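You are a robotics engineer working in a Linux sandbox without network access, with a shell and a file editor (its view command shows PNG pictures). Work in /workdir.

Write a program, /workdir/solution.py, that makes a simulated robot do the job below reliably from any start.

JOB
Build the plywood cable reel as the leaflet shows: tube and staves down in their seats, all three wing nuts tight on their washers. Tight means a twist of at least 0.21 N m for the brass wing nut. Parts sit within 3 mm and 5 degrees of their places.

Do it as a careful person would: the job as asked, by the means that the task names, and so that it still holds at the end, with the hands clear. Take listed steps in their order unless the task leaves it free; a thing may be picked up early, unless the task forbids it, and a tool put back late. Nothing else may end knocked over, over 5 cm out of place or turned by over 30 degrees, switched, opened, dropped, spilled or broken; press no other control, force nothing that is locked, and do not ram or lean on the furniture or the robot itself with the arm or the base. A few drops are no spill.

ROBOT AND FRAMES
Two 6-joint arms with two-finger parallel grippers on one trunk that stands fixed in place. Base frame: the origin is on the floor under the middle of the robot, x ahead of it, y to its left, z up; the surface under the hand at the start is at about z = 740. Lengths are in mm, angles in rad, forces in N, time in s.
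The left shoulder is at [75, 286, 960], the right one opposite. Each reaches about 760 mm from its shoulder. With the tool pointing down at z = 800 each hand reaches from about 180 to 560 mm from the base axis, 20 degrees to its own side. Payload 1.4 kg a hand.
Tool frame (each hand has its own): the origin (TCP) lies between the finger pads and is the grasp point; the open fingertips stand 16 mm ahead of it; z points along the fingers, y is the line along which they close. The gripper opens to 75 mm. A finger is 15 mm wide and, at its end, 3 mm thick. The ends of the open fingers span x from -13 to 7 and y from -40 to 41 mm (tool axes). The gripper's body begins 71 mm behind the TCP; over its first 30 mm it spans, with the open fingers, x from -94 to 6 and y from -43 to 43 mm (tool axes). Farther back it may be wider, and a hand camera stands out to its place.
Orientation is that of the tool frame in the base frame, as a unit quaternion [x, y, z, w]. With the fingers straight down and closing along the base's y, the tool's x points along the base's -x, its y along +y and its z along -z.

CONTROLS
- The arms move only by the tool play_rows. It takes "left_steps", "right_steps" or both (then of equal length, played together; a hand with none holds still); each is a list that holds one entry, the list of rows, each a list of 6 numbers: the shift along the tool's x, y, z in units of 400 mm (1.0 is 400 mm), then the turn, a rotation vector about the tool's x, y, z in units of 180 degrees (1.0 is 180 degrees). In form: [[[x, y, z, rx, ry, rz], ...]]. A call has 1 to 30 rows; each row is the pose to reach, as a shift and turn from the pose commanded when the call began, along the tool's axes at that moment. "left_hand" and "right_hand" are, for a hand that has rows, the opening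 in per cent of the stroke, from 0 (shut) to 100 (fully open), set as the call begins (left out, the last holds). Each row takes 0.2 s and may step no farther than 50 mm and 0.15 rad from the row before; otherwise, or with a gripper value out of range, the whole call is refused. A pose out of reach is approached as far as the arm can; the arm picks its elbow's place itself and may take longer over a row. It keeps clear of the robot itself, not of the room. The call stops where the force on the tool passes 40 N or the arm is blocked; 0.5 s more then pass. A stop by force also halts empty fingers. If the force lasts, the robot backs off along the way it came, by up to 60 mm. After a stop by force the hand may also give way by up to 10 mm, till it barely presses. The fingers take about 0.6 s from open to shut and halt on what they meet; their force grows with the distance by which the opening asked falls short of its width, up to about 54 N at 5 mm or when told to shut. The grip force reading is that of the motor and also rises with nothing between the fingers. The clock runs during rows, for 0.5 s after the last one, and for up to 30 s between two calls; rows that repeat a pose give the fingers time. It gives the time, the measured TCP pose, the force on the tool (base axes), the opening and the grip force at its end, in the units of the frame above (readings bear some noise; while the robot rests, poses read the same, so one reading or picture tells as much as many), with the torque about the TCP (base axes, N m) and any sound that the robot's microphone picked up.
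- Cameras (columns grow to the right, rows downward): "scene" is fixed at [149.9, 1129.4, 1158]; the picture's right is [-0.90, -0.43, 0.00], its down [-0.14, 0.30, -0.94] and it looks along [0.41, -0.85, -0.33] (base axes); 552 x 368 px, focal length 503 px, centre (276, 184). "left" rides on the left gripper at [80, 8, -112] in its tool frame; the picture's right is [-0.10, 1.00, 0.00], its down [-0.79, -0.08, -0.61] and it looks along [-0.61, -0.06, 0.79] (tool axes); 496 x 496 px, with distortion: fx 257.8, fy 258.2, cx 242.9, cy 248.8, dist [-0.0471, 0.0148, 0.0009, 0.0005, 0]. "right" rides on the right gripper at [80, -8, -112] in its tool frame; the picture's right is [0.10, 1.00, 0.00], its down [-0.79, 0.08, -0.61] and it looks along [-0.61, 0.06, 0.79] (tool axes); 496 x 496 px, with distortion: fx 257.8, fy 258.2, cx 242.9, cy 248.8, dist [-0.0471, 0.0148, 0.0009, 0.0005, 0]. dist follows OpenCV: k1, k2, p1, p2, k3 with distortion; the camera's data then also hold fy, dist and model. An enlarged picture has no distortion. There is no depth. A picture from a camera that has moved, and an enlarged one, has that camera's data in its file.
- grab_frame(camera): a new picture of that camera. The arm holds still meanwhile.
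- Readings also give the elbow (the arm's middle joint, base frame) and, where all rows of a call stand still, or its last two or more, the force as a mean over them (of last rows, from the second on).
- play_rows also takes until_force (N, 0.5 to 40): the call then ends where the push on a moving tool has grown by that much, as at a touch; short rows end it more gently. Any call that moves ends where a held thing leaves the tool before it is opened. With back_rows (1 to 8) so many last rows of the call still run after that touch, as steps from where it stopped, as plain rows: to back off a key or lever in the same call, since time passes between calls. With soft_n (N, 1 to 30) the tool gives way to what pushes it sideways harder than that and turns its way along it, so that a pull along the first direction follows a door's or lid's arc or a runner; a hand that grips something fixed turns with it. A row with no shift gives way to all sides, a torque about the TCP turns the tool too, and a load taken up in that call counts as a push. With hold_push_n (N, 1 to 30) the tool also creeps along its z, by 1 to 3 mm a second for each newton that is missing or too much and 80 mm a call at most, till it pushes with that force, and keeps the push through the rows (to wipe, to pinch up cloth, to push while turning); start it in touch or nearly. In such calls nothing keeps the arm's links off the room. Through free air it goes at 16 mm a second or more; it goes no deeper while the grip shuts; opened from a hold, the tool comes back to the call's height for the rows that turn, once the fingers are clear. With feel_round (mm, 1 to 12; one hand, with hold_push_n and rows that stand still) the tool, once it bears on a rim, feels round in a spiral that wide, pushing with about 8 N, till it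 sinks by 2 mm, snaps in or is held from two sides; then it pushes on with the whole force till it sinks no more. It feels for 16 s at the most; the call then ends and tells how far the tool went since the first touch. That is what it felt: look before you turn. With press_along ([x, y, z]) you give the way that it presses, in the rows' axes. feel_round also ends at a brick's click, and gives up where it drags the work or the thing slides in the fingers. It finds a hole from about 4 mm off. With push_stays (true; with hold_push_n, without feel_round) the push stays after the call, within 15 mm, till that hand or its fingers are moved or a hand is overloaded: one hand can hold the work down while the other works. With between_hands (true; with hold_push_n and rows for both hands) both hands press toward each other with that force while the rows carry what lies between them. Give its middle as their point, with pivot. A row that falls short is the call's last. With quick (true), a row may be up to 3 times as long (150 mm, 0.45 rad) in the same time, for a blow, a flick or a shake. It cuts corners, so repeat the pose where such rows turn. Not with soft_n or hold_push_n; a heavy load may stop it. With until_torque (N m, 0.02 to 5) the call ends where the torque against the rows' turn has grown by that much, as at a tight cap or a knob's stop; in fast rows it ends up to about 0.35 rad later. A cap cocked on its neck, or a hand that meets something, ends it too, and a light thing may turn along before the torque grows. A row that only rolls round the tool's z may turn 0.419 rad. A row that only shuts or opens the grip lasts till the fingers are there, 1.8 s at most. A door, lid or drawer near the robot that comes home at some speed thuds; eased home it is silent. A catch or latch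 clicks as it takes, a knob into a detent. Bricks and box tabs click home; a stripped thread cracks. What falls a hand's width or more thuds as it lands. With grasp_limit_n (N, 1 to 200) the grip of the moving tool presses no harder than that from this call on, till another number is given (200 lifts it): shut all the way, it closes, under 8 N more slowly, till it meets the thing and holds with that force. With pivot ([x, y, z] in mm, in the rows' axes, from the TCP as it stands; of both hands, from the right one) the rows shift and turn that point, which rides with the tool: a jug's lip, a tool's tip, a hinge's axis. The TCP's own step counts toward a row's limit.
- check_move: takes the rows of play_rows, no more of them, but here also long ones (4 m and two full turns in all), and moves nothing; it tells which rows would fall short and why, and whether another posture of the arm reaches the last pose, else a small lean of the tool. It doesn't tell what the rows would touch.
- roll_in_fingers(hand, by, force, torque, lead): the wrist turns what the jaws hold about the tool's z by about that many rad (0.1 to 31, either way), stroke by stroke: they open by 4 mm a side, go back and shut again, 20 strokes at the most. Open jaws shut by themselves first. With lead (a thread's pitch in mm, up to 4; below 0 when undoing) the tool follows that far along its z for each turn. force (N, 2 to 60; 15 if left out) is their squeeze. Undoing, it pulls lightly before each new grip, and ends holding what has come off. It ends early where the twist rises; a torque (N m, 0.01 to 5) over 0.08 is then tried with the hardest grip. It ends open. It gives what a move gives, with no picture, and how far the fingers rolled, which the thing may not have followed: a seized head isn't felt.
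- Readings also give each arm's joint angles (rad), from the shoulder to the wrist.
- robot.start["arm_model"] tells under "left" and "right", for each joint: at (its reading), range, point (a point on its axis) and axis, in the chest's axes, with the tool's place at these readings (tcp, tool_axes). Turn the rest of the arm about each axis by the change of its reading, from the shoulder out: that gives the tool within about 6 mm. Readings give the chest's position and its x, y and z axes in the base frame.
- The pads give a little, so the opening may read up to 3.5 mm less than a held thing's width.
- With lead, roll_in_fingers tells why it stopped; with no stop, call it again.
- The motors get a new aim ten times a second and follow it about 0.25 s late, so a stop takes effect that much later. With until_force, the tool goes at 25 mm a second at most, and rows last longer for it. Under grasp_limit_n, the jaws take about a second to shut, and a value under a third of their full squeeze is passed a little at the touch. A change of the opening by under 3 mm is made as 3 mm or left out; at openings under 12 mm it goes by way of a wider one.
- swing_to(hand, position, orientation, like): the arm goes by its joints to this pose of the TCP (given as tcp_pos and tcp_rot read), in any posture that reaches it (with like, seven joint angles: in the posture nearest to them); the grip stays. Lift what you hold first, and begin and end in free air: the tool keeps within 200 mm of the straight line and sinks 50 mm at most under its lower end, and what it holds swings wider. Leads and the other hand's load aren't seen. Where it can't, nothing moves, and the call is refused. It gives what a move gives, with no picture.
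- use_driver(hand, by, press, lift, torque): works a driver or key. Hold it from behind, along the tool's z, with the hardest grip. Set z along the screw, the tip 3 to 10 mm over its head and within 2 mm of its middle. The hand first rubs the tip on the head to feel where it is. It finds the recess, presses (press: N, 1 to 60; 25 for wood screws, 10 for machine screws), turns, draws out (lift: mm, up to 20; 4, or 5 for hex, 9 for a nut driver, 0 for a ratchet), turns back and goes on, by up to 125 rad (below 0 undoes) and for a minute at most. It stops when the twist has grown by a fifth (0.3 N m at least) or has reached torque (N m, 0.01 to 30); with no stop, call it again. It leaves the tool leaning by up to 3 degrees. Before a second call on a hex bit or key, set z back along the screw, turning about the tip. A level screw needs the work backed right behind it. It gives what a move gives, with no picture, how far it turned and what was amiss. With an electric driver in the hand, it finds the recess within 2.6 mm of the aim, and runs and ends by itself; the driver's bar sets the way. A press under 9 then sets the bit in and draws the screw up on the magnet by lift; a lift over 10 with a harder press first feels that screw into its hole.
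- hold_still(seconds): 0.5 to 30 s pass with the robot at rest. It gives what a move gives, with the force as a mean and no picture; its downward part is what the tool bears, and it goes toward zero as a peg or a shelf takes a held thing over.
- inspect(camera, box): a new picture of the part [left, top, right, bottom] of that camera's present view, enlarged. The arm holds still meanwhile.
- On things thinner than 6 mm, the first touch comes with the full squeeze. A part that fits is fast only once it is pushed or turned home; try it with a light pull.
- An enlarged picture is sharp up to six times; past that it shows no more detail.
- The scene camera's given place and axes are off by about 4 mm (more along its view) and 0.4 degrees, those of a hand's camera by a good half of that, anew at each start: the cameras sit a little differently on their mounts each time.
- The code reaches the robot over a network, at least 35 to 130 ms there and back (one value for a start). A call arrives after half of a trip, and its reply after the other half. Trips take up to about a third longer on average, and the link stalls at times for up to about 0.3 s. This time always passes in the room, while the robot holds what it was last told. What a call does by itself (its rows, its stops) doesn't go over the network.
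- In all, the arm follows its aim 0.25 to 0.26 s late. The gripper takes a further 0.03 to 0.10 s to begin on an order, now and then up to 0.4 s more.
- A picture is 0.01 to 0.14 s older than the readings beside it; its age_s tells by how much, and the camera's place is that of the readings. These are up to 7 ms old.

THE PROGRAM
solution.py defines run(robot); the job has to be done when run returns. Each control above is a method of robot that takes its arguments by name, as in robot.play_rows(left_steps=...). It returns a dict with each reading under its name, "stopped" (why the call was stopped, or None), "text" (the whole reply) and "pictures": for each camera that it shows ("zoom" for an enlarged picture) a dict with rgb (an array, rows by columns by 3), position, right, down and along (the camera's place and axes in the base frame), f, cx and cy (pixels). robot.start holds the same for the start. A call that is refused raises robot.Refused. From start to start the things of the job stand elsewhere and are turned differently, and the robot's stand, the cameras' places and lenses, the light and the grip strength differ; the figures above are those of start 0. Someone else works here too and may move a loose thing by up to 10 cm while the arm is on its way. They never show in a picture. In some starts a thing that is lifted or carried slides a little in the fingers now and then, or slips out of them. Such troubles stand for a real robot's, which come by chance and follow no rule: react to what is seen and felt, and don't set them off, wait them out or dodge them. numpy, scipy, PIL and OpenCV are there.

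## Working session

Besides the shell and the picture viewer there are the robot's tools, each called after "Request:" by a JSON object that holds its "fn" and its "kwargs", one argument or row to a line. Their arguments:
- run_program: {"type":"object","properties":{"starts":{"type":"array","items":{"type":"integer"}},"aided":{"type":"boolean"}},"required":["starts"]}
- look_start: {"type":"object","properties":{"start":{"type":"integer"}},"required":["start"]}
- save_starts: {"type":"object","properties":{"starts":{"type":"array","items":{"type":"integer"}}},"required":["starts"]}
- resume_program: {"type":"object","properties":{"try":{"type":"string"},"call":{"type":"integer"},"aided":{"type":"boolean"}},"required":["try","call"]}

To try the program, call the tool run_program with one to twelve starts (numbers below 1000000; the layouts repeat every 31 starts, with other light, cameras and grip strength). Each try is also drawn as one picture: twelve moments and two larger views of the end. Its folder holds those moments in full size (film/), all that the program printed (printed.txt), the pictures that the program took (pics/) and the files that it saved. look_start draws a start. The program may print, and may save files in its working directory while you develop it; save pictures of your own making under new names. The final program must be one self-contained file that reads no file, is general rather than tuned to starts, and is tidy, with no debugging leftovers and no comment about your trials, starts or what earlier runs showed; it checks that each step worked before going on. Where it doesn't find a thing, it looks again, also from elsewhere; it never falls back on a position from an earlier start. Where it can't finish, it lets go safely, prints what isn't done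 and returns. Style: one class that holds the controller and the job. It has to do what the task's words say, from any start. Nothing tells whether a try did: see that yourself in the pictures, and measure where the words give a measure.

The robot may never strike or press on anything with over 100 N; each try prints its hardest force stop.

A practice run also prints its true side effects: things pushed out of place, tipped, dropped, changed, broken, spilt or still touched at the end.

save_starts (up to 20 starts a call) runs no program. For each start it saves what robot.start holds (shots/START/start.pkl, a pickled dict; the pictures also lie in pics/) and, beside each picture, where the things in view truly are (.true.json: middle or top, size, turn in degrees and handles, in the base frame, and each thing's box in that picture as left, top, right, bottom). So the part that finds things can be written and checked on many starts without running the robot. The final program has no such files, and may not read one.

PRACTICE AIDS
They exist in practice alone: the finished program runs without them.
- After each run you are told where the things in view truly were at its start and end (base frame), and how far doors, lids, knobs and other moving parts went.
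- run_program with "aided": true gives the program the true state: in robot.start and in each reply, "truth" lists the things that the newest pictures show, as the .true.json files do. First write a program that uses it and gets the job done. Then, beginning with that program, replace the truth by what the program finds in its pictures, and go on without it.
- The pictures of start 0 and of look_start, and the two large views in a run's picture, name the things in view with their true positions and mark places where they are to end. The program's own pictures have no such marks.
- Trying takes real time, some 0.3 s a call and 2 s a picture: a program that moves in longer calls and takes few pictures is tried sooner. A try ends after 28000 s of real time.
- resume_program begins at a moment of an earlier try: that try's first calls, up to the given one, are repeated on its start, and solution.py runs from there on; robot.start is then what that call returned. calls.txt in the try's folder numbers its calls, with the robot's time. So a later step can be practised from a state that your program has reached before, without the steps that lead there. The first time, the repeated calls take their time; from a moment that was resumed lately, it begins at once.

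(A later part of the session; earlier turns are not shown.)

```bash
cd /workdir && ls && wc -l src/* dev/*.py && cat build.sh
```

```text
build.sh
dev
kin0.py
pics
runs
shots
snaps
solution.py
src
start0
v
   166 src/a_geo.py
   233 src/b_shapes.py
   189 src/c_vision.py
   162 src/d_estimate.py
   311 src/e_look.py
   171 src/f_move.py
    11 src/g_plan.py
    14 src/h_job.py
    75 src/z_dev.py
    13 dev/an1.py
    25 dev/an2.py
    39 dev/an3.py
    43 dev/an4.py
    20 dev/an5.py
    10 dev/an6.py
    94 dev/base.py
    44 dev/dims.py
    23 dev/e1.py
    32 dev/e2.py
    27 dev/e3.py
    35 dev/e4.py
    29 dev/g1.py
    21 dev/g2.py
    18 dev/mont.py
    10 dev/p1.py
    14 dev/p2.py
    14 dev/p3.py
    20 dev/p4.py
    20 dev/plot.py
    51 dev/replay.py
    15 dev/s1.py
    11 dev/s2.py
    19 dev/shp.py
    20 dev/t_id.py
    31 dev/t_settle.py
     6 dev/t_survey.py
    66 dev/vis.py
  2102 total
#!/bin/bash
# build.sh [test file]  -> dev solution.py ; build.sh final -> clean solution.py
cd /workdir
if [ "$1" = final ]; then cat src/[a-y]_*.py > solution.py; else cat src/[a-y]_*.py src/z_dev.py $1 > solution.py; fi
python3 -c "import ast;ast.parse(open('solution.py').read())" && wc -l solution.py
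```

```bash
cd /workdir && cat src/a_geo.py src/b_shapes.py
```

```text
"""Builds the plywood cable reel: tube, staves, top flange, hub plate, washers and wing nuts.

Lengths are in mm and angles in rad. A pose is a 4 x 4 matrix, a twist is a shift followed by a rotation vector.
"""
from types import SimpleNamespace

import cv2
import numpy as np
from scipy import ndimage
from scipy.spatial import ConvexHull, cKDTree
from scipy.spatial.transform import Rotation

PI = np.pi
EYE = np.eye(4)
UP = np.array([0.0, 0.0, 1.0])
THIRDS = np.arange(3) * 2 * PI / 3
TABLE = 740.0


# ---------------------------------------------------------------- rigid motions

def twist(x):
    """The pose, or array of poses, of one twist or an array of twists."""
    x = np.asarray(x, float)
    T = np.zeros(x.shape[:-1] + (4, 4))
    T[..., :3, :3] = Rotation.from_rotvec(x[..., 3:].reshape(-1, 3)).as_matrix().reshape(x.shape[:-1] + (3, 3))
    T[..., :3, 3] = x[..., :3]
    T[..., 3, 3] = 1
    return T


def untwist(T):
    turn = Rotation.from_matrix(T[..., :3, :3].reshape(-1, 3, 3)).as_rotvec().reshape(T.shape[:-2] + (3,))
    return np.concatenate([T[..., :3, 3], turn], -1)


def shift(x=0.0, y=0.0, z=0.0):
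    T = np.tile(EYE, np.broadcast(x, y, z).shape + (1, 1))
    T[..., 0, 3], T[..., 1, 3], T[..., 2, 3] = x, y, z
    return T


def turn(axis, angle):
    """Rotation about the axis "x", "y" or "z"."""
    i, j = {"x": (1, 2), "y": (2, 0), "z": (0, 1)}[axis]
    T = np.tile(EYE, np.shape(angle) + (1, 1))
    T[..., i, i] = T[..., j, j] = np.cos(angle)
    T[..., j, i] = np.sin(angle)
    T[..., i, j] = -T[..., j, i]
    return T


def invert(T):
    inverse = np.zeros_like(T)
    inverse[..., :3, :3] = np.swapaxes(T[..., :3, :3], -1, -2)
    inverse[..., :3, 3:] = -inverse[..., :3, :3] @ T[..., :3, 3:]
    inverse[..., 3, 3] = 1
    return inverse


def carry(T, points):
    """The points (n x 3) as seen from outside the pose or poses T."""
    return points @ np.swapaxes(T[..., :3, :3], -1, -2) + T[..., None, :3, 3]


def spot(T, point):
    return T[..., :3, :3] @ point + T[..., :3, 3]


def adjoint(T):
    R = T[:3, :3]
    return np.block([[R, np.cross(np.eye(3), T[:3, 3]) @ R], [np.zeros((3, 3)), R]])


def norm(v):
    return np.linalg.norm(v, axis=-1)


def unit(v):
    return v / (norm(v)[..., None] + 1e-12)


def dot(a, b):
    return (a * b).sum(-1)


def polar(radius, angle, z=0.0):
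    return np.stack(np.broadcast_arrays(radius * np.cos(angle), radius * np.sin(angle), z), -1)


def wrap(angle, period=2 * PI):
    return (angle + period / 2) % period - period / 2


# ---------------------------------------------------------------- the arm
# Joints: base yaw, shoulder, elbow, wrist pitch, wrist yaw, roll; signed so that both arms share one model.

SIDE = {"left": 1, "right": -1}
LOWEST = np.array([-2.0, -1.536, -1.12, -1.536, -1.536, -2.059])
HIGHEST = np.array([2.0, 2.059, 1.483, 1.536, 1.536, 2.059])
STIFFNESS = np.array([80.0, 80.0, 80.0, 10.0, 10.0, 10.0])
JOINT_AXES = "zyyyzx"
LINKS = [shift(), shift(20), shift(0, 0, 264), shift(245, 0, 60), shift(74), shift()]
FLANGE_TO_TOOL = shift(166.3, 0, -44) @ turn("y", PI / 2)
LINK_MASSES = [0.15, 1.3, 1.0, 0.45, 0.4, 0.6]
LINK_CENTRES = np.array([[0, 0, -10], [0, 0, 132], [125, 0, 53], [55, 0, 16], [1, 0, 0], [71, 0, -4.0]])


def arm_frames(q):
    """The poses of the six links and of the tool over the arm's base."""
    frames, T = [], EYE
    for i in range(6):
        T = T @ LINKS[i] @ turn(JOINT_AXES[i], q[..., i])
        frames.append(T)
    return frames + [T @ FLANGE_TO_TOOL]


def arm_screws(q):
    """The twist of the tool, in its own axes, for a unit turn of each joint (6 x 6)."""
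    frames = arm_frames(q)
    seen = invert(frames[6]) @ np.array(frames[:6])
    axes = np.array([T[:3, "xyz".index(a)] for T, a in zip(seen, JOINT_AXES)])
    return np.vstack([np.cross(seen[:, :3, 3], axes).T, axes.T])


def arm_joints(T):
    """The joints that put the tool at T over the arm's base; NaN out of reach."""
    wrist = T[..., :3, 3] - 166.3 * T[..., :3, 2] - 44 * T[..., :3, 0]
    base = np.arctan2(wrist[..., 1], wrist[..., 0])
    T = turn("z", -base) @ T
    yaw = np.arcsin(np.clip(T[..., 1, 2], -1, 1))
    pitch = wrap(np.arctan2(-T[..., 2, 2], T[..., 0, 2]) - PI / 3) + PI / 3
    out = np.hypot(wrist[..., 0], wrist[..., 1]) - 20 - 74 * np.cos(pitch)
    height = wrist[..., 2] + 74 * np.sin(pitch)
    span = np.hypot(out, height)
    cosine = (264 ** 2 + span ** 2 - 245 ** 2 - 60 ** 2) / (2 * 264 * span)
    shoulder = np.arctan2(out, height) - np.arccos(np.where(np.abs(cosine) < 1, cosine, np.nan))
    forearm = np.arctan2(264 * np.cos(shoulder) - height, out - 264 * np.sin(shoulder)) + np.arctan2(60, 245)
    T = turn("z", -yaw) @ turn("y", -pitch) @ T
    roll = np.arctan2(T[..., 1, 0], -T[..., 2, 0])
    return np.stack([base, shoulder, wrap(forearm - shoulder), wrap(pitch - forearm), yaw, roll], -1)


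def joint_slack(q):
    """How far the nearest joint is from its end; negative out of reach."""
    return np.nan_to_num(np.minimum(q - LOWEST, HIGHEST - q).min(-1), nan=-1.0)


def weight_torques(q, mass=0.0, centre=np.zeros(3)):
    """The joint torques (N m) that the arm's own weight exerts, and those of a mass at a point of the tool."""
    frames = arm_frames(q)
    places = [spot(T, c) for T, c in zip(frames, LINK_CENTRES)]
    load = spot(frames[6], centre)
    own, carried = [], []
    for i, name in enumerate(JOINT_AXES):
        origin, lever = frames[i][..., :3, 3], np.cross(frames[i][..., :3, "xyz".index(name)], UP) * 9.81e-3
        own.append(sum(m * dot(p - origin, lever) for m, p in zip(LINK_MASSES[i:], places[i:])))
        carried.append(mass * dot(load - origin, lever))
    return np.stack(own, -1), np.stack(carried, -1)


def pointing(position, heading, lean=0.0, roll=0.0):
    """The tool pointing down, leaning outward in the direction heading, and rolled about its own z."""
    return shift(*position) @ turn("z", heading) @ turn("y", PI - lean) @ turn("z", roll)


# ---------------------------------------------------------------- solids
# A solid has a signed distance, convex parts that cover it, and edge samples: rows of place, tangent and the normals of the two faces.
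# A shape's edges have a fifth row, with the widths of those faces.

def ring(inner, outer, low, high, at=(0, 0, 0), heading=0.0, half=PI, cut=False):
    """An upright disc, ring or sector of a ring; with cut, one that is taken out of what came before it."""
    frame = shift(*at) @ turn("z", heading)
    beyond = 0.3 if cut else 0.0

    def distance(p):
        x, y = p[..., 0] - at[0], p[..., 1] - at[1]
        radius = np.hypot(x, y)
        side = np.maximum(radius - outer, inner - radius) if inner else radius - outer
        if half < PI:
            along, across = x * frame[0, 0] + y * frame[1, 0], np.abs(y * frame[0, 0] - x * frame[1, 0])
            side = np.maximum(side, across * np.cos(half) - along * np.sin(half))
        end = np.abs(p[..., 2] - (low + high) / 2) - (high - low) / 2 - beyond
        return np.minimum(np.maximum(side, end), 0) + np.hypot(np.maximum(side, 0), np.maximum(end, 0))

    def edges(step):
        rows, outward = [], -1 if cut else 1
        for radius, sign in ((outer, outward), (inner, -outward))[:2 if inner else 1]:
            count = max(16, int(2 * half * radius / step))
            for angle in half * ((2 * np.arange(count) + 1) / count - 1):
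                out, along = polar(1, angle), polar(1, angle + PI / 2)
                rows += [(radius * out + z * UP, along, sign * out, cap * UP) for z, cap in ((low, -1), (high, 1))]
        if not cut:
            count = max(12, int(2 * half * outer / 5))
            for angle in half * ((2 * np.arange(count) + 1) / count - 1):
                rows += line(polar(outer, angle, low), polar(outer, angle, high),
                             polar(1, angle - half / count), polar(1, angle + half / count), 1.5 * step)
        for end in (-1, 1) if half < PI and not cut else ():
            face, out = polar(1, end * (half + PI / 2)), polar(1, end * half)
            for radius, sign in ((outer, 1), (inner, -1)):
                rows += line(radius * out + low * UP, radius * out + high * UP, face, sign * out, step)
            for z, cap in ((low, -1), (high, 1)):
                rows += line(inner * out + z * UP, outer * out + z * UP, face, cap * UP, min(step, 2.5))
        rows = np.array(rows) @ frame[:3, :3].T
        rows[:, 0] += at
        return rows

    count = 4 if half < PI else 1
    parts = [polar(np.array([inner, outer])[:, None, None], heading + np.linspace(-half, half, 25)[i:i + 24 // count + 1, None],
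                   np.array([low, high])).reshape(-1, 3) + at for i in range(0, 24, 24 // count)]
    return SimpleNamespace(distance=distance, edges=edges, cut=cut, parts=parts)


def block(corners):
    """The convex hull of the corners."""
    corners = np.array(corners, float)
    hull = ConvexHull(corners)
    planes = np.unique(hull.equations.round(5), axis=0)

    def edges(step):
        rows = []
        for i, (simplex, neighbours) in enumerate(zip(hull.simplices, hull.neighbors)):
            for k, j in enumerate(neighbours):
                a, b = hull.equations[[i, j], :3]
                if i < j and a @ b < 0.999:
                    rows += line(*corners[np.delete(simplex, k)], a, b, step)
        return np.array(rows)

    return SimpleNamespace(distance=lambda p: (p @ planes[:, :3].T + planes[:, 3]).max(-1), edges=edges, cut=False,
                           parts=[corners])


def box(xs, ys, zs):
    return block([(x, y, z) for x in xs for y in ys for z in zs])


def line(start, end, normal_a, normal_b, step):
    count = max(1, round(norm(end - start) / step))
    return [(start + (end - start) * (i + 0.5) / count, unit(end - start), normal_a, normal_b) for i in range(count)]


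def make_shape(solids, step, **traits):
    """Joins solids into the model of a thing, with its true edges and some points inside it."""
    def distance(p):
        result = solids[0].distance(p)
        for solid in solids[1:]:
            result = np.maximum(result, -solid.distance(p)) if solid.cut else np.minimum(result, solid.distance(p))
        return result

    edges = np.vstack([solid.edges(step) for solid in solids])
    place, _, a, b = edges.transpose(1, 0, 2)
    edges = edges[(distance(place + 0.5 * a) > 0.2) & (distance(place + 0.5 * b) > 0.2)
                  & (distance(place - 0.5 * (a + b)) < 0)]
    place, _, a, b = edges.transpose(1, 0, 2)
    depths = np.arange(0.5, 30, 0.5)[:, None, None]
    widths = [np.cumprod(distance(place - 0.3 * own - depths * other) < 0, 0).sum(0) * 0.5 for own, other in ((a, b), (b, a))]
    edges = np.concatenate([edges, np.c_[widths[0], widths[1], np.zeros(len(edges))][:, None]], 1)
    low, high = place.min(0), place.max(0)
    samples = np.random.default_rng(0).uniform(low - 16, high + 16, (60000, 3))
    depth = distance(samples)
    inside, around = samples[depth < 0], samples[(depth > 7) & (depth < 16)]
    centre = inside.mean(0)
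    return SimpleNamespace(distance=distance, edges=edges, low=low, high=high, inside=inside[:60], around=around[:200],
                           parts=[part for solid in solids if not solid.cut for part in solid.parts],
                           centre=centre, radius=norm(place - centre).max(), outline=thin(place, 1.5 * step), **traits)


def thin(points, spacing):
    return points[np.unique(np.floor(points / spacing), axis=0, return_index=True)[1]]


# ---------------------------------------------------------------- the parts

PLY = 12.0
GROOVE = 6.0
ROD_TOP = 147.0
HUB_PLATE = 2.0
ROD_PLACES = polar(48.0, THIRDS + PI / 3)
WOOD, BLUE, BRASS, STEEL, BARE = range(5)
TINTS = np.array([[1, 0, -0.5], [-1, 0, 1], [0.5, 0.5, -0.8], [0.2, 0.2, 0.6]])


def drive_holes():
    return [ring(0, 12.65, -PLY, 0, at, cut=True) for at in polar(105.0, THIRDS)]


def reel_shape():
    """The bottom flange with its rods; the origin is the middle of its upper face."""
    solids = [ring(0, 134, -PLY, 0), *drive_holes(), ring(62.85, 75.05, -GROOVE, 0, cut=True),
              ring(0, 17.2, -GROOVE, 0, cut=True), ring(0, 13.3, -PLY, -GROOVE, cut=True)]
    solids += [ring(0, 2.85, 0, ROD_TOP - 0.4, at) for at in ROD_PLACES]
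    return make_shape(solids, 6.0, colour=WOOD, period=2 * PI / 3, mass=0.55, rests=[shift(z=PLY)])


def top_shape():
    solids = [ring(0, 134, -PLY, 0), *drive_holes(), ring(0, 16.45, -PLY, 0, cut=True)]
    solids += [ring(0, 3.6, -PLY, 0, at, cut=True) for at in ROD_PLACES]
    return make_shape(solids, 6.0, colour=WOOD, period=2 * PI / 3, mass=0.45, rests=[shift(z=37), shift(z=PLY)])


def stave_shape():
    """The origin is on the drum's axis, at the stave's foot."""
    return make_shape([ring(64, 74, 0, 126, half=np.radians(57.8))], 5.0, colour=WOOD, period=2 * PI, mass=0.1,
                      rests=[EYE])


def tube_shape():
    return make_shape([ring(12.6, 16, 0, 136)], 4.0, colour=STEEL, period=0, mass=0.06, rests=[EYE])


def hub_shape():
    solids = [ring(0, 62, 0, HUB_PLATE), ring(0, 17, HUB_PLATE, 16), ring(0, 13.3, 0, 16, cut=True)]
    solids += [ring(0, 3.5, 0, HUB_PLATE, at, cut=True) for at in ROD_PLACES]
    return make_shape(solids, 4.0, colour=BLUE, period=2 * PI / 3, mass=0.1, rests=[EYE])


def washer_shape():
    return make_shape([ring(3.15, 11, 0, 2)], 1.8, colour=STEEL, period=0, mass=0.006, rests=[EYE])


def nut_shape():
    """The origin is the middle of the bearing face; the wings reach along y."""
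    wing = [(6.7, 1.8), (13, 5.1), (16.5, 14), (14, 18), (9, 17), (5, 8.5)]
    angles = np.arange(24) * PI / 12
    solids = [block([*polar(7, angles), *polar(5.5, angles, 8.2)]), ring(0, 3.3, 0, 8.2, cut=True)]
    solids += [block([(x, side * y, z) for y, z in wing for x in (-1.25, 1.25)]) for side in (-1, 1)]
    shape = make_shape(solids, 1.3, colour=BRASS, period=2 * PI, mass=0.012)
    shape.rests = [resting(shape, turn("y", np.radians(tilt))) for tilt in (113, 0, 161)]
    return shape


def board_shape():
    solids = [box((-65, 65), (-65, 65), (0, 8))]
    solids += [box((17, 53), (y - 4, y + 4), (8, 16)) for y in (-44, 0, 44)]
    return make_shape(solids, 6.0, colour=None, period=2 * PI, mass=0.2, rests=[EYE])


def resting(shape, attitude):
    """The attitude, shifted so that the shape lies on z = 0 with its centre over the origin."""
    centre = spot(attitude, shape.centre)
    return shift(-centre[0], -centre[1], -carry(attitude, shape.edges[:, 0])[:, 2].min()) @ attitude


def standing(shape, pose, rest, floor):
    """The pose nearest to the given one in which the shape lies in this rest on a level floor."""
    R = pose[:3, :3] @ rest[:3, :3].T
    yaw = np.arctan2(R[1, 0] - R[0, 1], R[0, 0] + R[1, 1])
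    return shift(*spot(pose, shape.centre)[:2], floor) @ turn("z", yaw) @ shift(*-spot(rest, shape.centre)[:2]) @ rest


def kind_of(name):
    return name.split()[0]


# ---------------------------------------------------------------- the gripper

FINGERTIP = 16.0
FINGER_SECTIONS = [(16, -5.6, 3), (5, -16, 5), (-11, -31, 8.5), (-25, -44, 14), (-38, -58, 19), (-51, -94, 26),
                   (-71, -94, 26)]
CAMERA_PLACE = np.array([79.4, 7.85, -112.3])
CAMERA_AXES = np.array([[-0.0973, -0.7869, -0.6094], [0.9953, -0.0770, -0.0595], [-0.0003, -0.6123, 0.7906]])
ARM_BALLS = [(1, (0, 0, z), 48) for z in (60, 130, 200, 264)] + [(2, (x, 0, 50), 42) for x in (50, 100, 150, 200, 245)]
ARM_BALLS += [(3, (30, 0, 10), 40), (3, (74, 0, 42), 36), (4, (0, 0, 0), 38), (5, (40, 0, 0), 36), (5, (72, 0, 0), 42)]


def camera_mount(hand):
    mirror = np.diag([1, SIDE[hand], 1])
    T = shift(*mirror @ CAMERA_PLACE)
    T[:3, :3] = Rotation.from_matrix(mirror @ CAMERA_AXES @ np.diag([SIDE[hand], 1, 1])).as_matrix()
    return T


def gripper_pieces(opening):
    """The corners of the convex pieces of the gripper, in the tool's frame."""
    pieces = []
    for side in (-1, 1):
        rims = [[(x, side * (opening / 2 + y), z) for x in (6, back) for y in (0, thickness)]
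                for z, back, thickness in FINGER_SECTIONS]
        pieces += [np.array(a + b) for a, b in zip(rims, rims[1:])]
    for xs, ys, zs in (((-94, 6), (-44, 44), (-86, -71)), ((-73, -15), (-29, 29), (-170, -86))):
        pieces.append(np.array([(x, y, z) for x in xs for y in ys for z in zs], float))
    return pieces


def gripper_balls(hand, opening):
    """Balls (x, y, z, radius) that cover the gripper and its camera; they are small near the fingertips."""
    balls = []
    depths, backs, thicknesses = np.array(FINGER_SECTIONS)[::-1].T
    for z in (16, 12, 7, 1, -6, -14, -23, -33, -44, -56, -67):
        back, thickness = np.interp(z, depths, backs), np.interp(z, depths, thicknesses)
        radius = thickness / 2
        count = int((6 - back - thickness) / max(4.0, 0.8 * thickness)) + 2
        for x in np.linspace(6 - radius, back + radius, count):
            balls += [(x, side * (opening / 2 + radius), min(z, FINGERTIP - radius), radius) for side in (-1, 1)]
    balls += [(x, y, -79, 14) for x in np.linspace(-82, -6, 5) for y in (-33, -11, 11, 33)]
    balls += [(x, 8 * SIDE[hand], -118, 9) for x in (0, 18, 36, 54)] + [(82, 8 * SIDE[hand], -118, 16)]
    return np.array(balls)
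```

```bash
cd /workdir && cat src/c_vision.py src/d_estimate.py
```

```text
# ---------------------------------------------------------------- pictures

def make_view(camera, picture):
    """An undistorted picture with its pinhole model."""
    rgb, f, centre = picture["rgb"], picture["f"], np.array([picture["cx"], picture["cy"]])
    if "dist" in picture:
        lens = np.array([[f, 0, centre[0]], [0, picture["fy"], centre[1]], [0, 0, 1]])
        rgb = cv2.undistort(rgb, lens, np.array(picture["dist"], float), None, lens * [[1, 1, 1], [1, f / lens[1, 1], 1], [1, 1, 1]])
    return SimpleNamespace(camera=camera, rgb=rgb, f=f, centre=centre, size=np.array(rgb.shape[1::-1]),
                           smooth=cv2.GaussianBlur(rgb.astype(np.float32), (0, 0), 0.7), chamfer=None, colours=None)


def stated_pose(picture):
    T = shift(*picture["position"])
    T[:3, :3] = Rotation.from_matrix(np.array([picture["right"], picture["down"], picture["along"]]).T).as_matrix()
    return T


def project(view, points):
    return points[..., :2] / np.maximum(points[..., 2:], 5.0) * view.f + view.centre


def pixel_at(view, pixels):
    """Rows and columns of the pixels, and whether each shows the room rather than the robot or nothing."""
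    inside = ((pixels > 2) & (pixels < view.size - 3)).all(-1)
    column, row = np.moveaxis(np.clip(pixels + 0.5, 0, view.size - 1).astype(np.int32), -1, 0)
    return row, column, inside & ~view.hidden[row, column]


def colour_maps(view):
    """For each pixel, how much it looks like wood, blue paint, brass, steel and the bare table."""
    if view.colours is None:
        rgb = view.smooth / view.white
        hue, saturation, value = cv2.split(cv2.cvtColor(rgb.astype(np.float32) + 0.02, cv2.COLOR_RGB2HSV))

        def ramp(x, none, full):
            return np.clip((x - none) / (full - none), 0, 1)

        view.colours = np.array([
            ramp(hue, 8, 18) * ramp(hue, 48, 42) * ramp(saturation, 0.18, 0.3) * ramp(value, 0.3, 0.5),
            ramp(hue, 190, 203) * ramp(hue, 245, 232) * ramp(saturation, 0.22, 0.36),
            ramp(hue, 36, 43) * ramp(hue, 80, 68) * ramp(saturation, 0.14, 0.3) * ramp(value, 0.3, 0.5),
            ramp(saturation, 0.24, 0.15) * ramp(value, 1.1, 1.3) * (1 - 0.5 * ramp(value, 1.8, 2.2)),
            ramp(saturation, 0.24, 0.15) * ramp(value, 1.5, 1.3) * ramp(value, 0.45, 0.6)])
    return view.colours


def chamfer_maps(view):
    """For each of eight directions, the distance from every pixel to the nearest edge of about that direction."""
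    if view.chamfer is None:
        dx, dy = (cv2.Sobel(view.smooth, cv2.CV_32F, i, 1 - i) for i in (1, 0))
        size = dx * dx + dy * dy
        strongest = size.argmax(-1)[..., None]
        dx, dy, size = (np.take_along_axis(a, strongest, -1)[..., 0] for a in (dx, dy, size))
        floor = max(14.0, 2.5 * np.sqrt(np.median(size)))
        edge = cv2.Canny(dx.astype(np.int16), dy.astype(np.int16), floor, 2 * floor, L2gradient=True) > 0
        direction = np.arctan2(dx, -dy) * 8 / PI
        view.chamfer = np.array([
            cv2.distanceTransform((~edge | (np.abs(wrap(direction - k, 8)) > 1.0)).astype(np.uint8), cv2.DIST_L2, 3)
            for k in range(8)])
    return view.chamfer


def facing(edges, eyes):
    """Which edges would show from eyes (in the shape's frame) if nothing stood before them."""
    place, _, a, b, _ = edges.transpose(1, 0, 2)
    sees_a, sees_b = eyes @ a.T > dot(a, place), eyes @ b.T > dot(b, place)
    return np.where(dot(a, b) < 0.8, sees_a | sees_b, sees_a ^ sees_b)


def distinct(view, edges, pose):
    """Which edges are not the faint lower edge of a side that shows as a mere line."""
    place, _, a, b, widths = edges.transpose(1, 0, 2)
    sight = invert(pose)[:3, 3] - place
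    strips = widths[:, :2] * np.c_[dot(sight, a), dot(sight, b)] * view.f / dot(sight, sight)[:, None]
    lower = np.minimum(a @ pose[:3, :3].T @ view.up, b @ pose[:3, :3].T @ view.up) < -0.7
    return ~lower | (strips.max(1) > np.maximum(4.0, 2.2 * view.f / norm(sight)))


def unblocked(starts, eye, shape):
    """Which straight lines from starts to eye (in the shape's frame) pass the shape by."""
    ray = eye - starts + 1e-9
    crossings = (np.array([shape.low, shape.high])[:, None] - starts) / ray
    enter, leave = np.maximum(crossings.min(0).max(1), 0), np.minimum(crossings.max(0).min(1), 1)
    near = leave > enter
    free = np.ones(len(starts), bool)
    if near.any():
        share = enter[near, None] + (leave - enter)[near, None] * np.linspace(0.02, 1, 48) ** 1.5
        free[near] = shape.distance(starts[near, None] + share[..., None] * ray[near, None]).min(1) > -0.1
    return free


def match(view, shape, edges, poses, tolerance):
    """How well the shape at each of the poses (in the camera's frame) explains the picture, and how much of it shows."""
    places = carry(poses, edges[:, 0])
    pixels = project(view, places)
    run = project(view, places + 0.1 * edges[:, 1] @ np.swapaxes(poses[:, :3, :3], 1, 2)) - pixels
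    direction = np.rint(np.arctan2(run[..., 1], run[..., 0]) * 8 / PI).astype(int) % 8
    row, column, shown = pixel_at(view, pixels)
    front = facing(edges, invert(poses)[:, :3, 3])
    reach = np.maximum(1.3, tolerance * view.f / np.maximum(places[..., 2], 20))
    close = 1 / (1 + (chamfer_maps(view)[direction, row, column] / reach) ** 2)
    seen = (front & shown).sum(1)
    score = (close * (front & shown)).sum(1) / (seen + 2)
    if shape.colour is not None:
        row, column, shown = pixel_at(view, project(view, carry(poses, shape.inside)))
        score *= 0.4 + 0.6 * (colour_maps(view)[shape.colour, row, column] * shown).sum(1) / (shown.sum(1) + 0.5)
    return score, seen / (front.sum(1) + 1e-9)


def colour_share(view, shape, pose, edges):
    """How much of what lies just inside the edges has the shape's colour."""
    if shape.colour is None:
        return 1.0
    depth = np.minimum(edges[:, 4, :2] / 2, 3.0)
    inner = edges[:, 0] - edges[:, 2] * depth[:, 1:] - edges[:, 3] * depth[:, :1]
    row, column, _ = pixel_at(view, project(view, carry(pose, inner)))
    maps = colour_maps(view)[:, row, column]
    return np.mean(1 - maps[:STEEL].max(0) if shape.colour == STEEL else maps[shape.colour])


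def anneal(score, shape, spread, finest, rng, count=400):
    """Searches the twists of the shape within the covariance spread for the one that scores best."""
    root = np.linalg.cholesky(spread + 1e-12 * np.eye(6))
    sample = shape.outline[::max(1, len(shape.outline) // 40)]
    motion = np.concatenate([np.broadcast_to(np.eye(3), (len(sample), 3, 3)), np.cross(sample[:, None], np.eye(3)).transpose(0, 2, 1)], 2) @ root
    sizes, axes = np.linalg.eigh(np.einsum("nij,nik->jk", motion, motion) / len(sample))
    sizes, root = np.sqrt(np.maximum(sizes, 1e-12)), root @ axes
    tolerance = max(finest, sizes.max() / 2.5)
    trials = rng.normal(size=(2 * count, 6))
    trials[0] = 0
    while True:
        scores = score(trials @ root.T, tolerance)
        order = np.argsort(0.004 * dot(trials, trials) - scores)
        if tolerance < 0.7 * finest:
            return root @ trials[order[0]], scores[order[0]]
        best = trials[order[:count // 10]]
        trials = best[(rng.random(count) ** 2 * len(best)).astype(int)]
        trials = np.vstack([best, trials + rng.normal(size=trials.shape) * np.minimum(0.5, 0.6 * tolerance / sizes)])
        tolerance *= 0.72


def edge_offsets(view, shape, edges, pose, reach):
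    """Looks for each edge along its normal. Gives the pixels off, their slope for a twist, and which were found."""
    place, tangent, a, b, _ = edges.transpose(1, 0, 2)
    R, eye = pose[:3, :3], invert(pose)[:3, 3]
    points = carry(pose, place)
    pixels = project(view, points)
    along = unit(project(view, points + 0.01 * tangent @ R.T) - pixels)
    across = along[:, ::-1] * [1, -1]
    sees_a, sees_b = dot(eye - place, a) > 0, dot(eye - place, b) > 0
    higher = (a - b) @ R.T @ view.up
    own_a = np.where(sees_a & sees_b, higher > 0, sees_a)
    inward = -np.where(own_a[:, None], b, a)
    across *= np.sign(dot(project(view, points + 0.01 * inward @ R.T) - pixels, across) + 1e-15)[:, None]
    steps = np.arange(-np.ceil(reach) - 1, np.ceil(reach) + 1.1, 0.5)
    grid = (pixels[:, None] + steps[:, None] * across[:, None]).astype(np.float32)
    profile = sum(cv2.remap(view.smooth, *np.moveaxis(grid + np.float32(k * along[:, None]), -1, 0), cv2.INTER_LINEAR,
                            borderMode=cv2.BORDER_REPLICATE) for k in (-1, 0, 1)) / 3
    rise = profile[:, 2:] - profile[:, :-2]
    steps, strength = steps[1:-1], norm(rise)
    weight = np.sqrt(strength) * np.exp(-0.5 * (steps / (0.6 * reach)) ** 2)
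    if shape.colour is not None:
        signed = (sees_a ^ sees_b) | (np.abs(higher) > 0.5)
        weight *= np.where(signed[:, None] & (rise @ TINTS[shape.colour] < 0), 0.4, 1.0)
    peak = (strength[:, 1:-1] >= strength[:, :-2]) & (strength[:, 1:-1] > strength[:, 2:]) & (strength[:, 1:-1] > 5)
    index, each = (weight[:, 1:-1] * peak).argmax(1) + 1, np.arange(len(edges))
    before, top, after = (strength[each, index + k] for k in (-1, 0, 1))
    offsets = steps[index] + 0.25 * (before - after) / np.minimum(before - 2 * top + after, -1e-6)
    pull = np.c_[across, -dot(across, points[:, :2]) / points[:, 2]] * (view.f / points[:, 2:]) @ R
    return offsets, np.c_[pull, np.cross(place, pull)], peak.any(1)


def fit_edges(view, shape, edges, pose, spread, start, reach):
    """The twist from pose that lays the edges on those of the picture, its information, and the share that fits."""
    prior, estimate = np.linalg.inv(spread), start
    grain = np.hypot(0.5, 0.12 * view.f / norm(spot(pose, shape.centre)))
    for reach in np.geomspace(max(reach, 3 * grain), 3 * grain, 4):
        offsets, slope, found = edge_offsets(view, shape, edges, pose @ twist(estimate), reach)
        known, step = untwist(invert(pose @ twist(estimate)) @ pose), np.zeros(6)
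        for scale in (reach / 2, reach / 3, reach / 4):
            miss = offsets - slope @ step
            weight = found / (1 + (miss / scale) ** 2) ** 2 / grain ** 2 / max(1.0, np.sqrt(len(edges) / 12))
            information = slope.T @ (slope * weight[:, None])
            step = np.linalg.solve(information + prior, slope.T @ (weight * offsets) + prior @ known)
        estimate = untwist(twist(estimate) @ twist(step))
    return estimate, information, found & (np.abs(offsets - slope @ step) < 1.6 * grain)


# ---------------------------------------------------------------- the controller and the job

class Trouble(Exception):
    """A step did not work."""


# A joint truly stands at its reading plus six terms: offset, flex under weight, gain, backlash against the motor,
# backlash against weight, and a rest that changes as the arm moves.
JOINT_ERROR_SPREAD = np.array([[30, 30, 35, 40, 40, 60], [0.1, 3, 4, 6, 6, 6], [10] * 6, [2, 1.5, 1.5, 1.5, 1.5, 1.5],
                               [0.1, 3, 2, 2, 2, 2], [1.0, 1.0, 1.2, 1.5, 1.5, 1.5]]) / 1000
MIDDLE_JOINTS = np.array([0, 0.4, 0.2, 0.7, 0, 0])
# Per joint, the lead of the command: bias, friction, friction per N m of weight, share of the load's pull.
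LAG_GUESS = np.array([[0, 0.005, 0, 1], [0, 0.003, 0.0024, 1], [0, 0.006, 0.002, 1], [0, 0.011, 0, 1], [0, 0.008, 0, 1],
                      [0, 0.010, 0, 1]])
LAG_SPREAD = np.array([[0.004, 0.002, 0.0003, 0.3]] * 6)
PLAY = 0.002
PULSE_GAIN = np.array([0.4, 0.55, 0.6, 0.4, 0.35, 0.4])
PULSE_NOISE = np.array([0.0012, 0.0025, 0.0025, 0.0008, 0.0008, 0.0008])
JOINT_SETS = np.array([[number >> j & 1 for j in range(6)] for number in range(1, 64)], float)
PICTURE_NOISE = np.array([0.1, 0.1, 0.1, 0.001, 0.001, 0.001])
# Heading, radius, height, lean and roll of the tool.
SURVEY_STATIONS = {
    "left": [(-0.75, 300, 1000, 0.1, 0.2), (-0.6, 420, 1020, 0.42, -0.2), (-0.25, 350, 1020, 0.25, 0.0),
             (0.0, 430, 1010, 0.45, 0.25), (0.5, 360, 1020, 0.3, -0.3), (0.1, 260, 1000, 0.05, 0.0)],
    "right": [(0.0, 260, 1000, 0.05, 0.0), (-0.1, 430, 1010, 0.45, -0.25), (0.25, 350, 1020, 0.25, 0.0),
              (0.4, 430, 1010, 0.45, 0.2), (0.85, 420, 1020, 0.45, 0.0), (0.7, 300, 1000, 0.1, -0.2)]}
MAP_STEP = 4.0
MAP_AXES = np.arange(150, 830, MAP_STEP), np.arange(-620, 860, MAP_STEP)
KINDS = {"reel": reel_shape, "top": top_shape, "stave": stave_shape, "hub": hub_shape, "tube": tube_shape,
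         "washer": washer_shape, "board": board_shape, "nut": nut_shape}


class ReelBuilder:
    """Keeps one joint estimate of the arms' errors and the things' poses, and builds the reel with it."""

    def __init__(self, robot):
        self.robot = robot
        self.rng = np.random.default_rng(0)
        self.shapes = {kind: make() for kind, make in KINDS.items()}
        self.covariance = np.zeros((0, 0))
        self.nodes, self.things, self.arms, self.lenses, self.whites = {}, {}, {}, {}, {}
        for hand, side in SIDE.items():
            self.anchor(hand + " base", None, shift(60, 300 * side, 960), [5, 5, 4, 0.01, 0.014, 0.005])
            q, base = self.joint_reading(robot.start, hand), shift(60, 300 * side, 960)
            mount = invert(base @ arm_frames(q)[6]) @ stated_pose(robot.start["pictures"][hand])
            self.anchor(hand + " camera", hand, mount, [1.5, 1.5, 1.5, 0.003, 0.003, 0.003])
            self.arms[hand] = SimpleNamespace(
                base=base, mount=mount, q=q, command=q, way=np.zeros(6), extra=np.zeros((6, 2)), held=None,
                opening=robot.start[hand + "_opening"], errors=np.zeros((6, 6)), at=self.extend(36),
                lag=LAG_GUESS.copy(), lag_spread=np.array([np.diag(row ** 2) for row in LAG_SPREAD]))
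            self.covariance[self.arms[hand].at, self.arms[hand].at] = np.diag(JOINT_ERROR_SPREAD.ravel() ** 2)
        self.anchor("scene camera", None, stated_pose(robot.start["pictures"]["scene"]), [3, 3, 6, 0.005, 0.005, 0.005])
        for camera, picture in robot.start["pictures"].items():
            self.lenses[camera] = make_view(camera, picture)

    # ------------------------------------------------------------ the estimate

    def extend(self, count):
        self.covariance = np.pad(self.covariance, (0, count))
        return slice(len(self.covariance) - count, len(self.covariance))

    def anchor(self, name, parent, pose, spread):
        """Starts the estimate of a pose over its parent afresh; spread is a covariance or six deviations."""
        at = self.nodes[name].at if name in self.nodes else self.extend(6)
        self.nodes[name] = SimpleNamespace(parent=parent, pose=pose, at=at)
        self.covariance[at] = self.covariance[:, at] = 0
        self.covariance[at, at] = spread if np.ndim(spread) == 2 else np.diag(np.square(spread))

    def loosen(self, name, spread):
        at = self.nodes[name].at
        self.covariance[at, at] += spread

    def error_terms(self, hand, q):
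        arm = self.arms[hand]
        torque = sum(weight_torques(q, *self.load(hand)))
        return np.stack(np.broadcast_arrays(1.0, torque, q - MIDDLE_JOINTS, arm.way, np.tanh(torque / 0.05), 1.0), -2)

    def true_joints(self, hand, q):
        return q + (self.error_terms(hand, q) * self.arms[hand].errors).sum(-2)

    def load(self, hand):
        """The mass in the hand, and its place in the tool's frame."""
        name = self.arms[hand].held
        if name is None:
            return 0.0, np.zeros(3)
        return self.things[name].shape.mass, spot(self.nodes[name].pose, self.things[name].shape.centre)

    def linearised(self, name):
        """The pose of a hand, camera or thing in the room, and how its twist follows the estimate's errors."""
        if name is None:
            return EYE, np.zeros((6, len(self.covariance)))
        if name in SIDE:
            arm = self.arms[name]
            terms = self.error_terms(name, arm.q)
            q = arm.q + (terms * arm.errors).sum(0)
            parent, own, at = name + " base", arm_frames(q)[6], arm.at
            effect = (arm_screws(q)[:, None] * terms).reshape(6, 36)
        else:
            node = self.nodes[name]
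            parent, own, at, effect = node.parent, node.pose, node.at, np.eye(6)
        pose, slope = self.linearised(parent)
        slope = adjoint(invert(own)) @ slope
        slope[:, at] += effect
        return pose @ own, slope

    def pose(self, name):
        return self.linearised(name)[0]

    def centre(self, name):
        return spot(self.pose(name), self.things[name].shape.centre)

    def relative(self, name, frame):
        (pose, slope), (frame_pose, frame_slope) = self.linearised(name), self.linearised(frame)
        pose = invert(frame_pose) @ pose
        return pose, slope - adjoint(invert(pose)) @ frame_slope

    def reparent(self, name, parent):
        """Lets the thing ride with another parent from now on."""
        pose, slope = self.relative(name, parent)
        node = self.nodes[name]
        node.parent, node.pose = parent, pose
        self.covariance[node.at] = slope @ self.covariance
        self.covariance[:, node.at] = self.covariance @ slope.T

    def absorb(self, name, frame, measured, information):
        """Corrects the estimate by a measured pose of a thing in a frame."""
        noise = np.diag(PICTURE_NOISE ** 2)
        information = information @ np.linalg.inv(np.eye(6) + noise @ information)
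        applied = np.zeros(len(self.covariance))
        for _ in range(3):
            pose, slope = self.relative(name, frame)
            lever = self.covariance @ slope.T
            gain = lever @ np.linalg.solve(np.eye(6) + information @ slope @ lever, information)
            step = gain @ (untwist(invert(pose) @ measured) + slope @ applied) - applied
            applied += step
            for node in self.nodes.values():
                node.pose = node.pose @ twist(step[node.at])
            for arm in self.arms.values():
                arm.errors += step[arm.at].reshape(6, 6)
        self.covariance -= gain @ lever.T
        self.covariance = (self.covariance + self.covariance.T) / 2

    def set_joints(self, hand, q):
        """Notes new joint readings; the farther a joint has turned, the less is known of its unexplained error."""
        arm = self.arms[hand]
        moved = np.abs(q - arm.q)
        keep = np.exp(-(moved + 0.3 * moved.max()) / 0.4 - 0.03 * np.minimum(moved / 0.003, 1))
        at = np.arange(arm.at.stop - 6, arm.at.stop)
        self.covariance[at] *= keep[:, None]
        self.covariance[:, at] *= keep
        self.covariance[at, at] += (1 - keep ** 2) * JOINT_ERROR_SPREAD[5] ** 2
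        arm.errors[5] *= keep
        arm.q = q

    @staticmethod
    def joint_reading(reply, hand):
        side = SIDE[hand]
        q = (np.delete(reply[hand + "_joint angles"], 2) - np.array([0, 0, PI / 2, 0, PI / 2, 0])) * [-side, 1, 1, 1, side, -side]
        tool = shift(60, 300 * side, 960) @ arm_frames(q)[6]
        slope = tool[:3, :3] @ arm_screws(q)[:3]
        return q + slope.T @ np.linalg.solve(slope @ slope.T + 350.0 ** 2 * np.eye(3) / 4, reply[hand + "_tcp_pos"] - tool[:3, 3])
```

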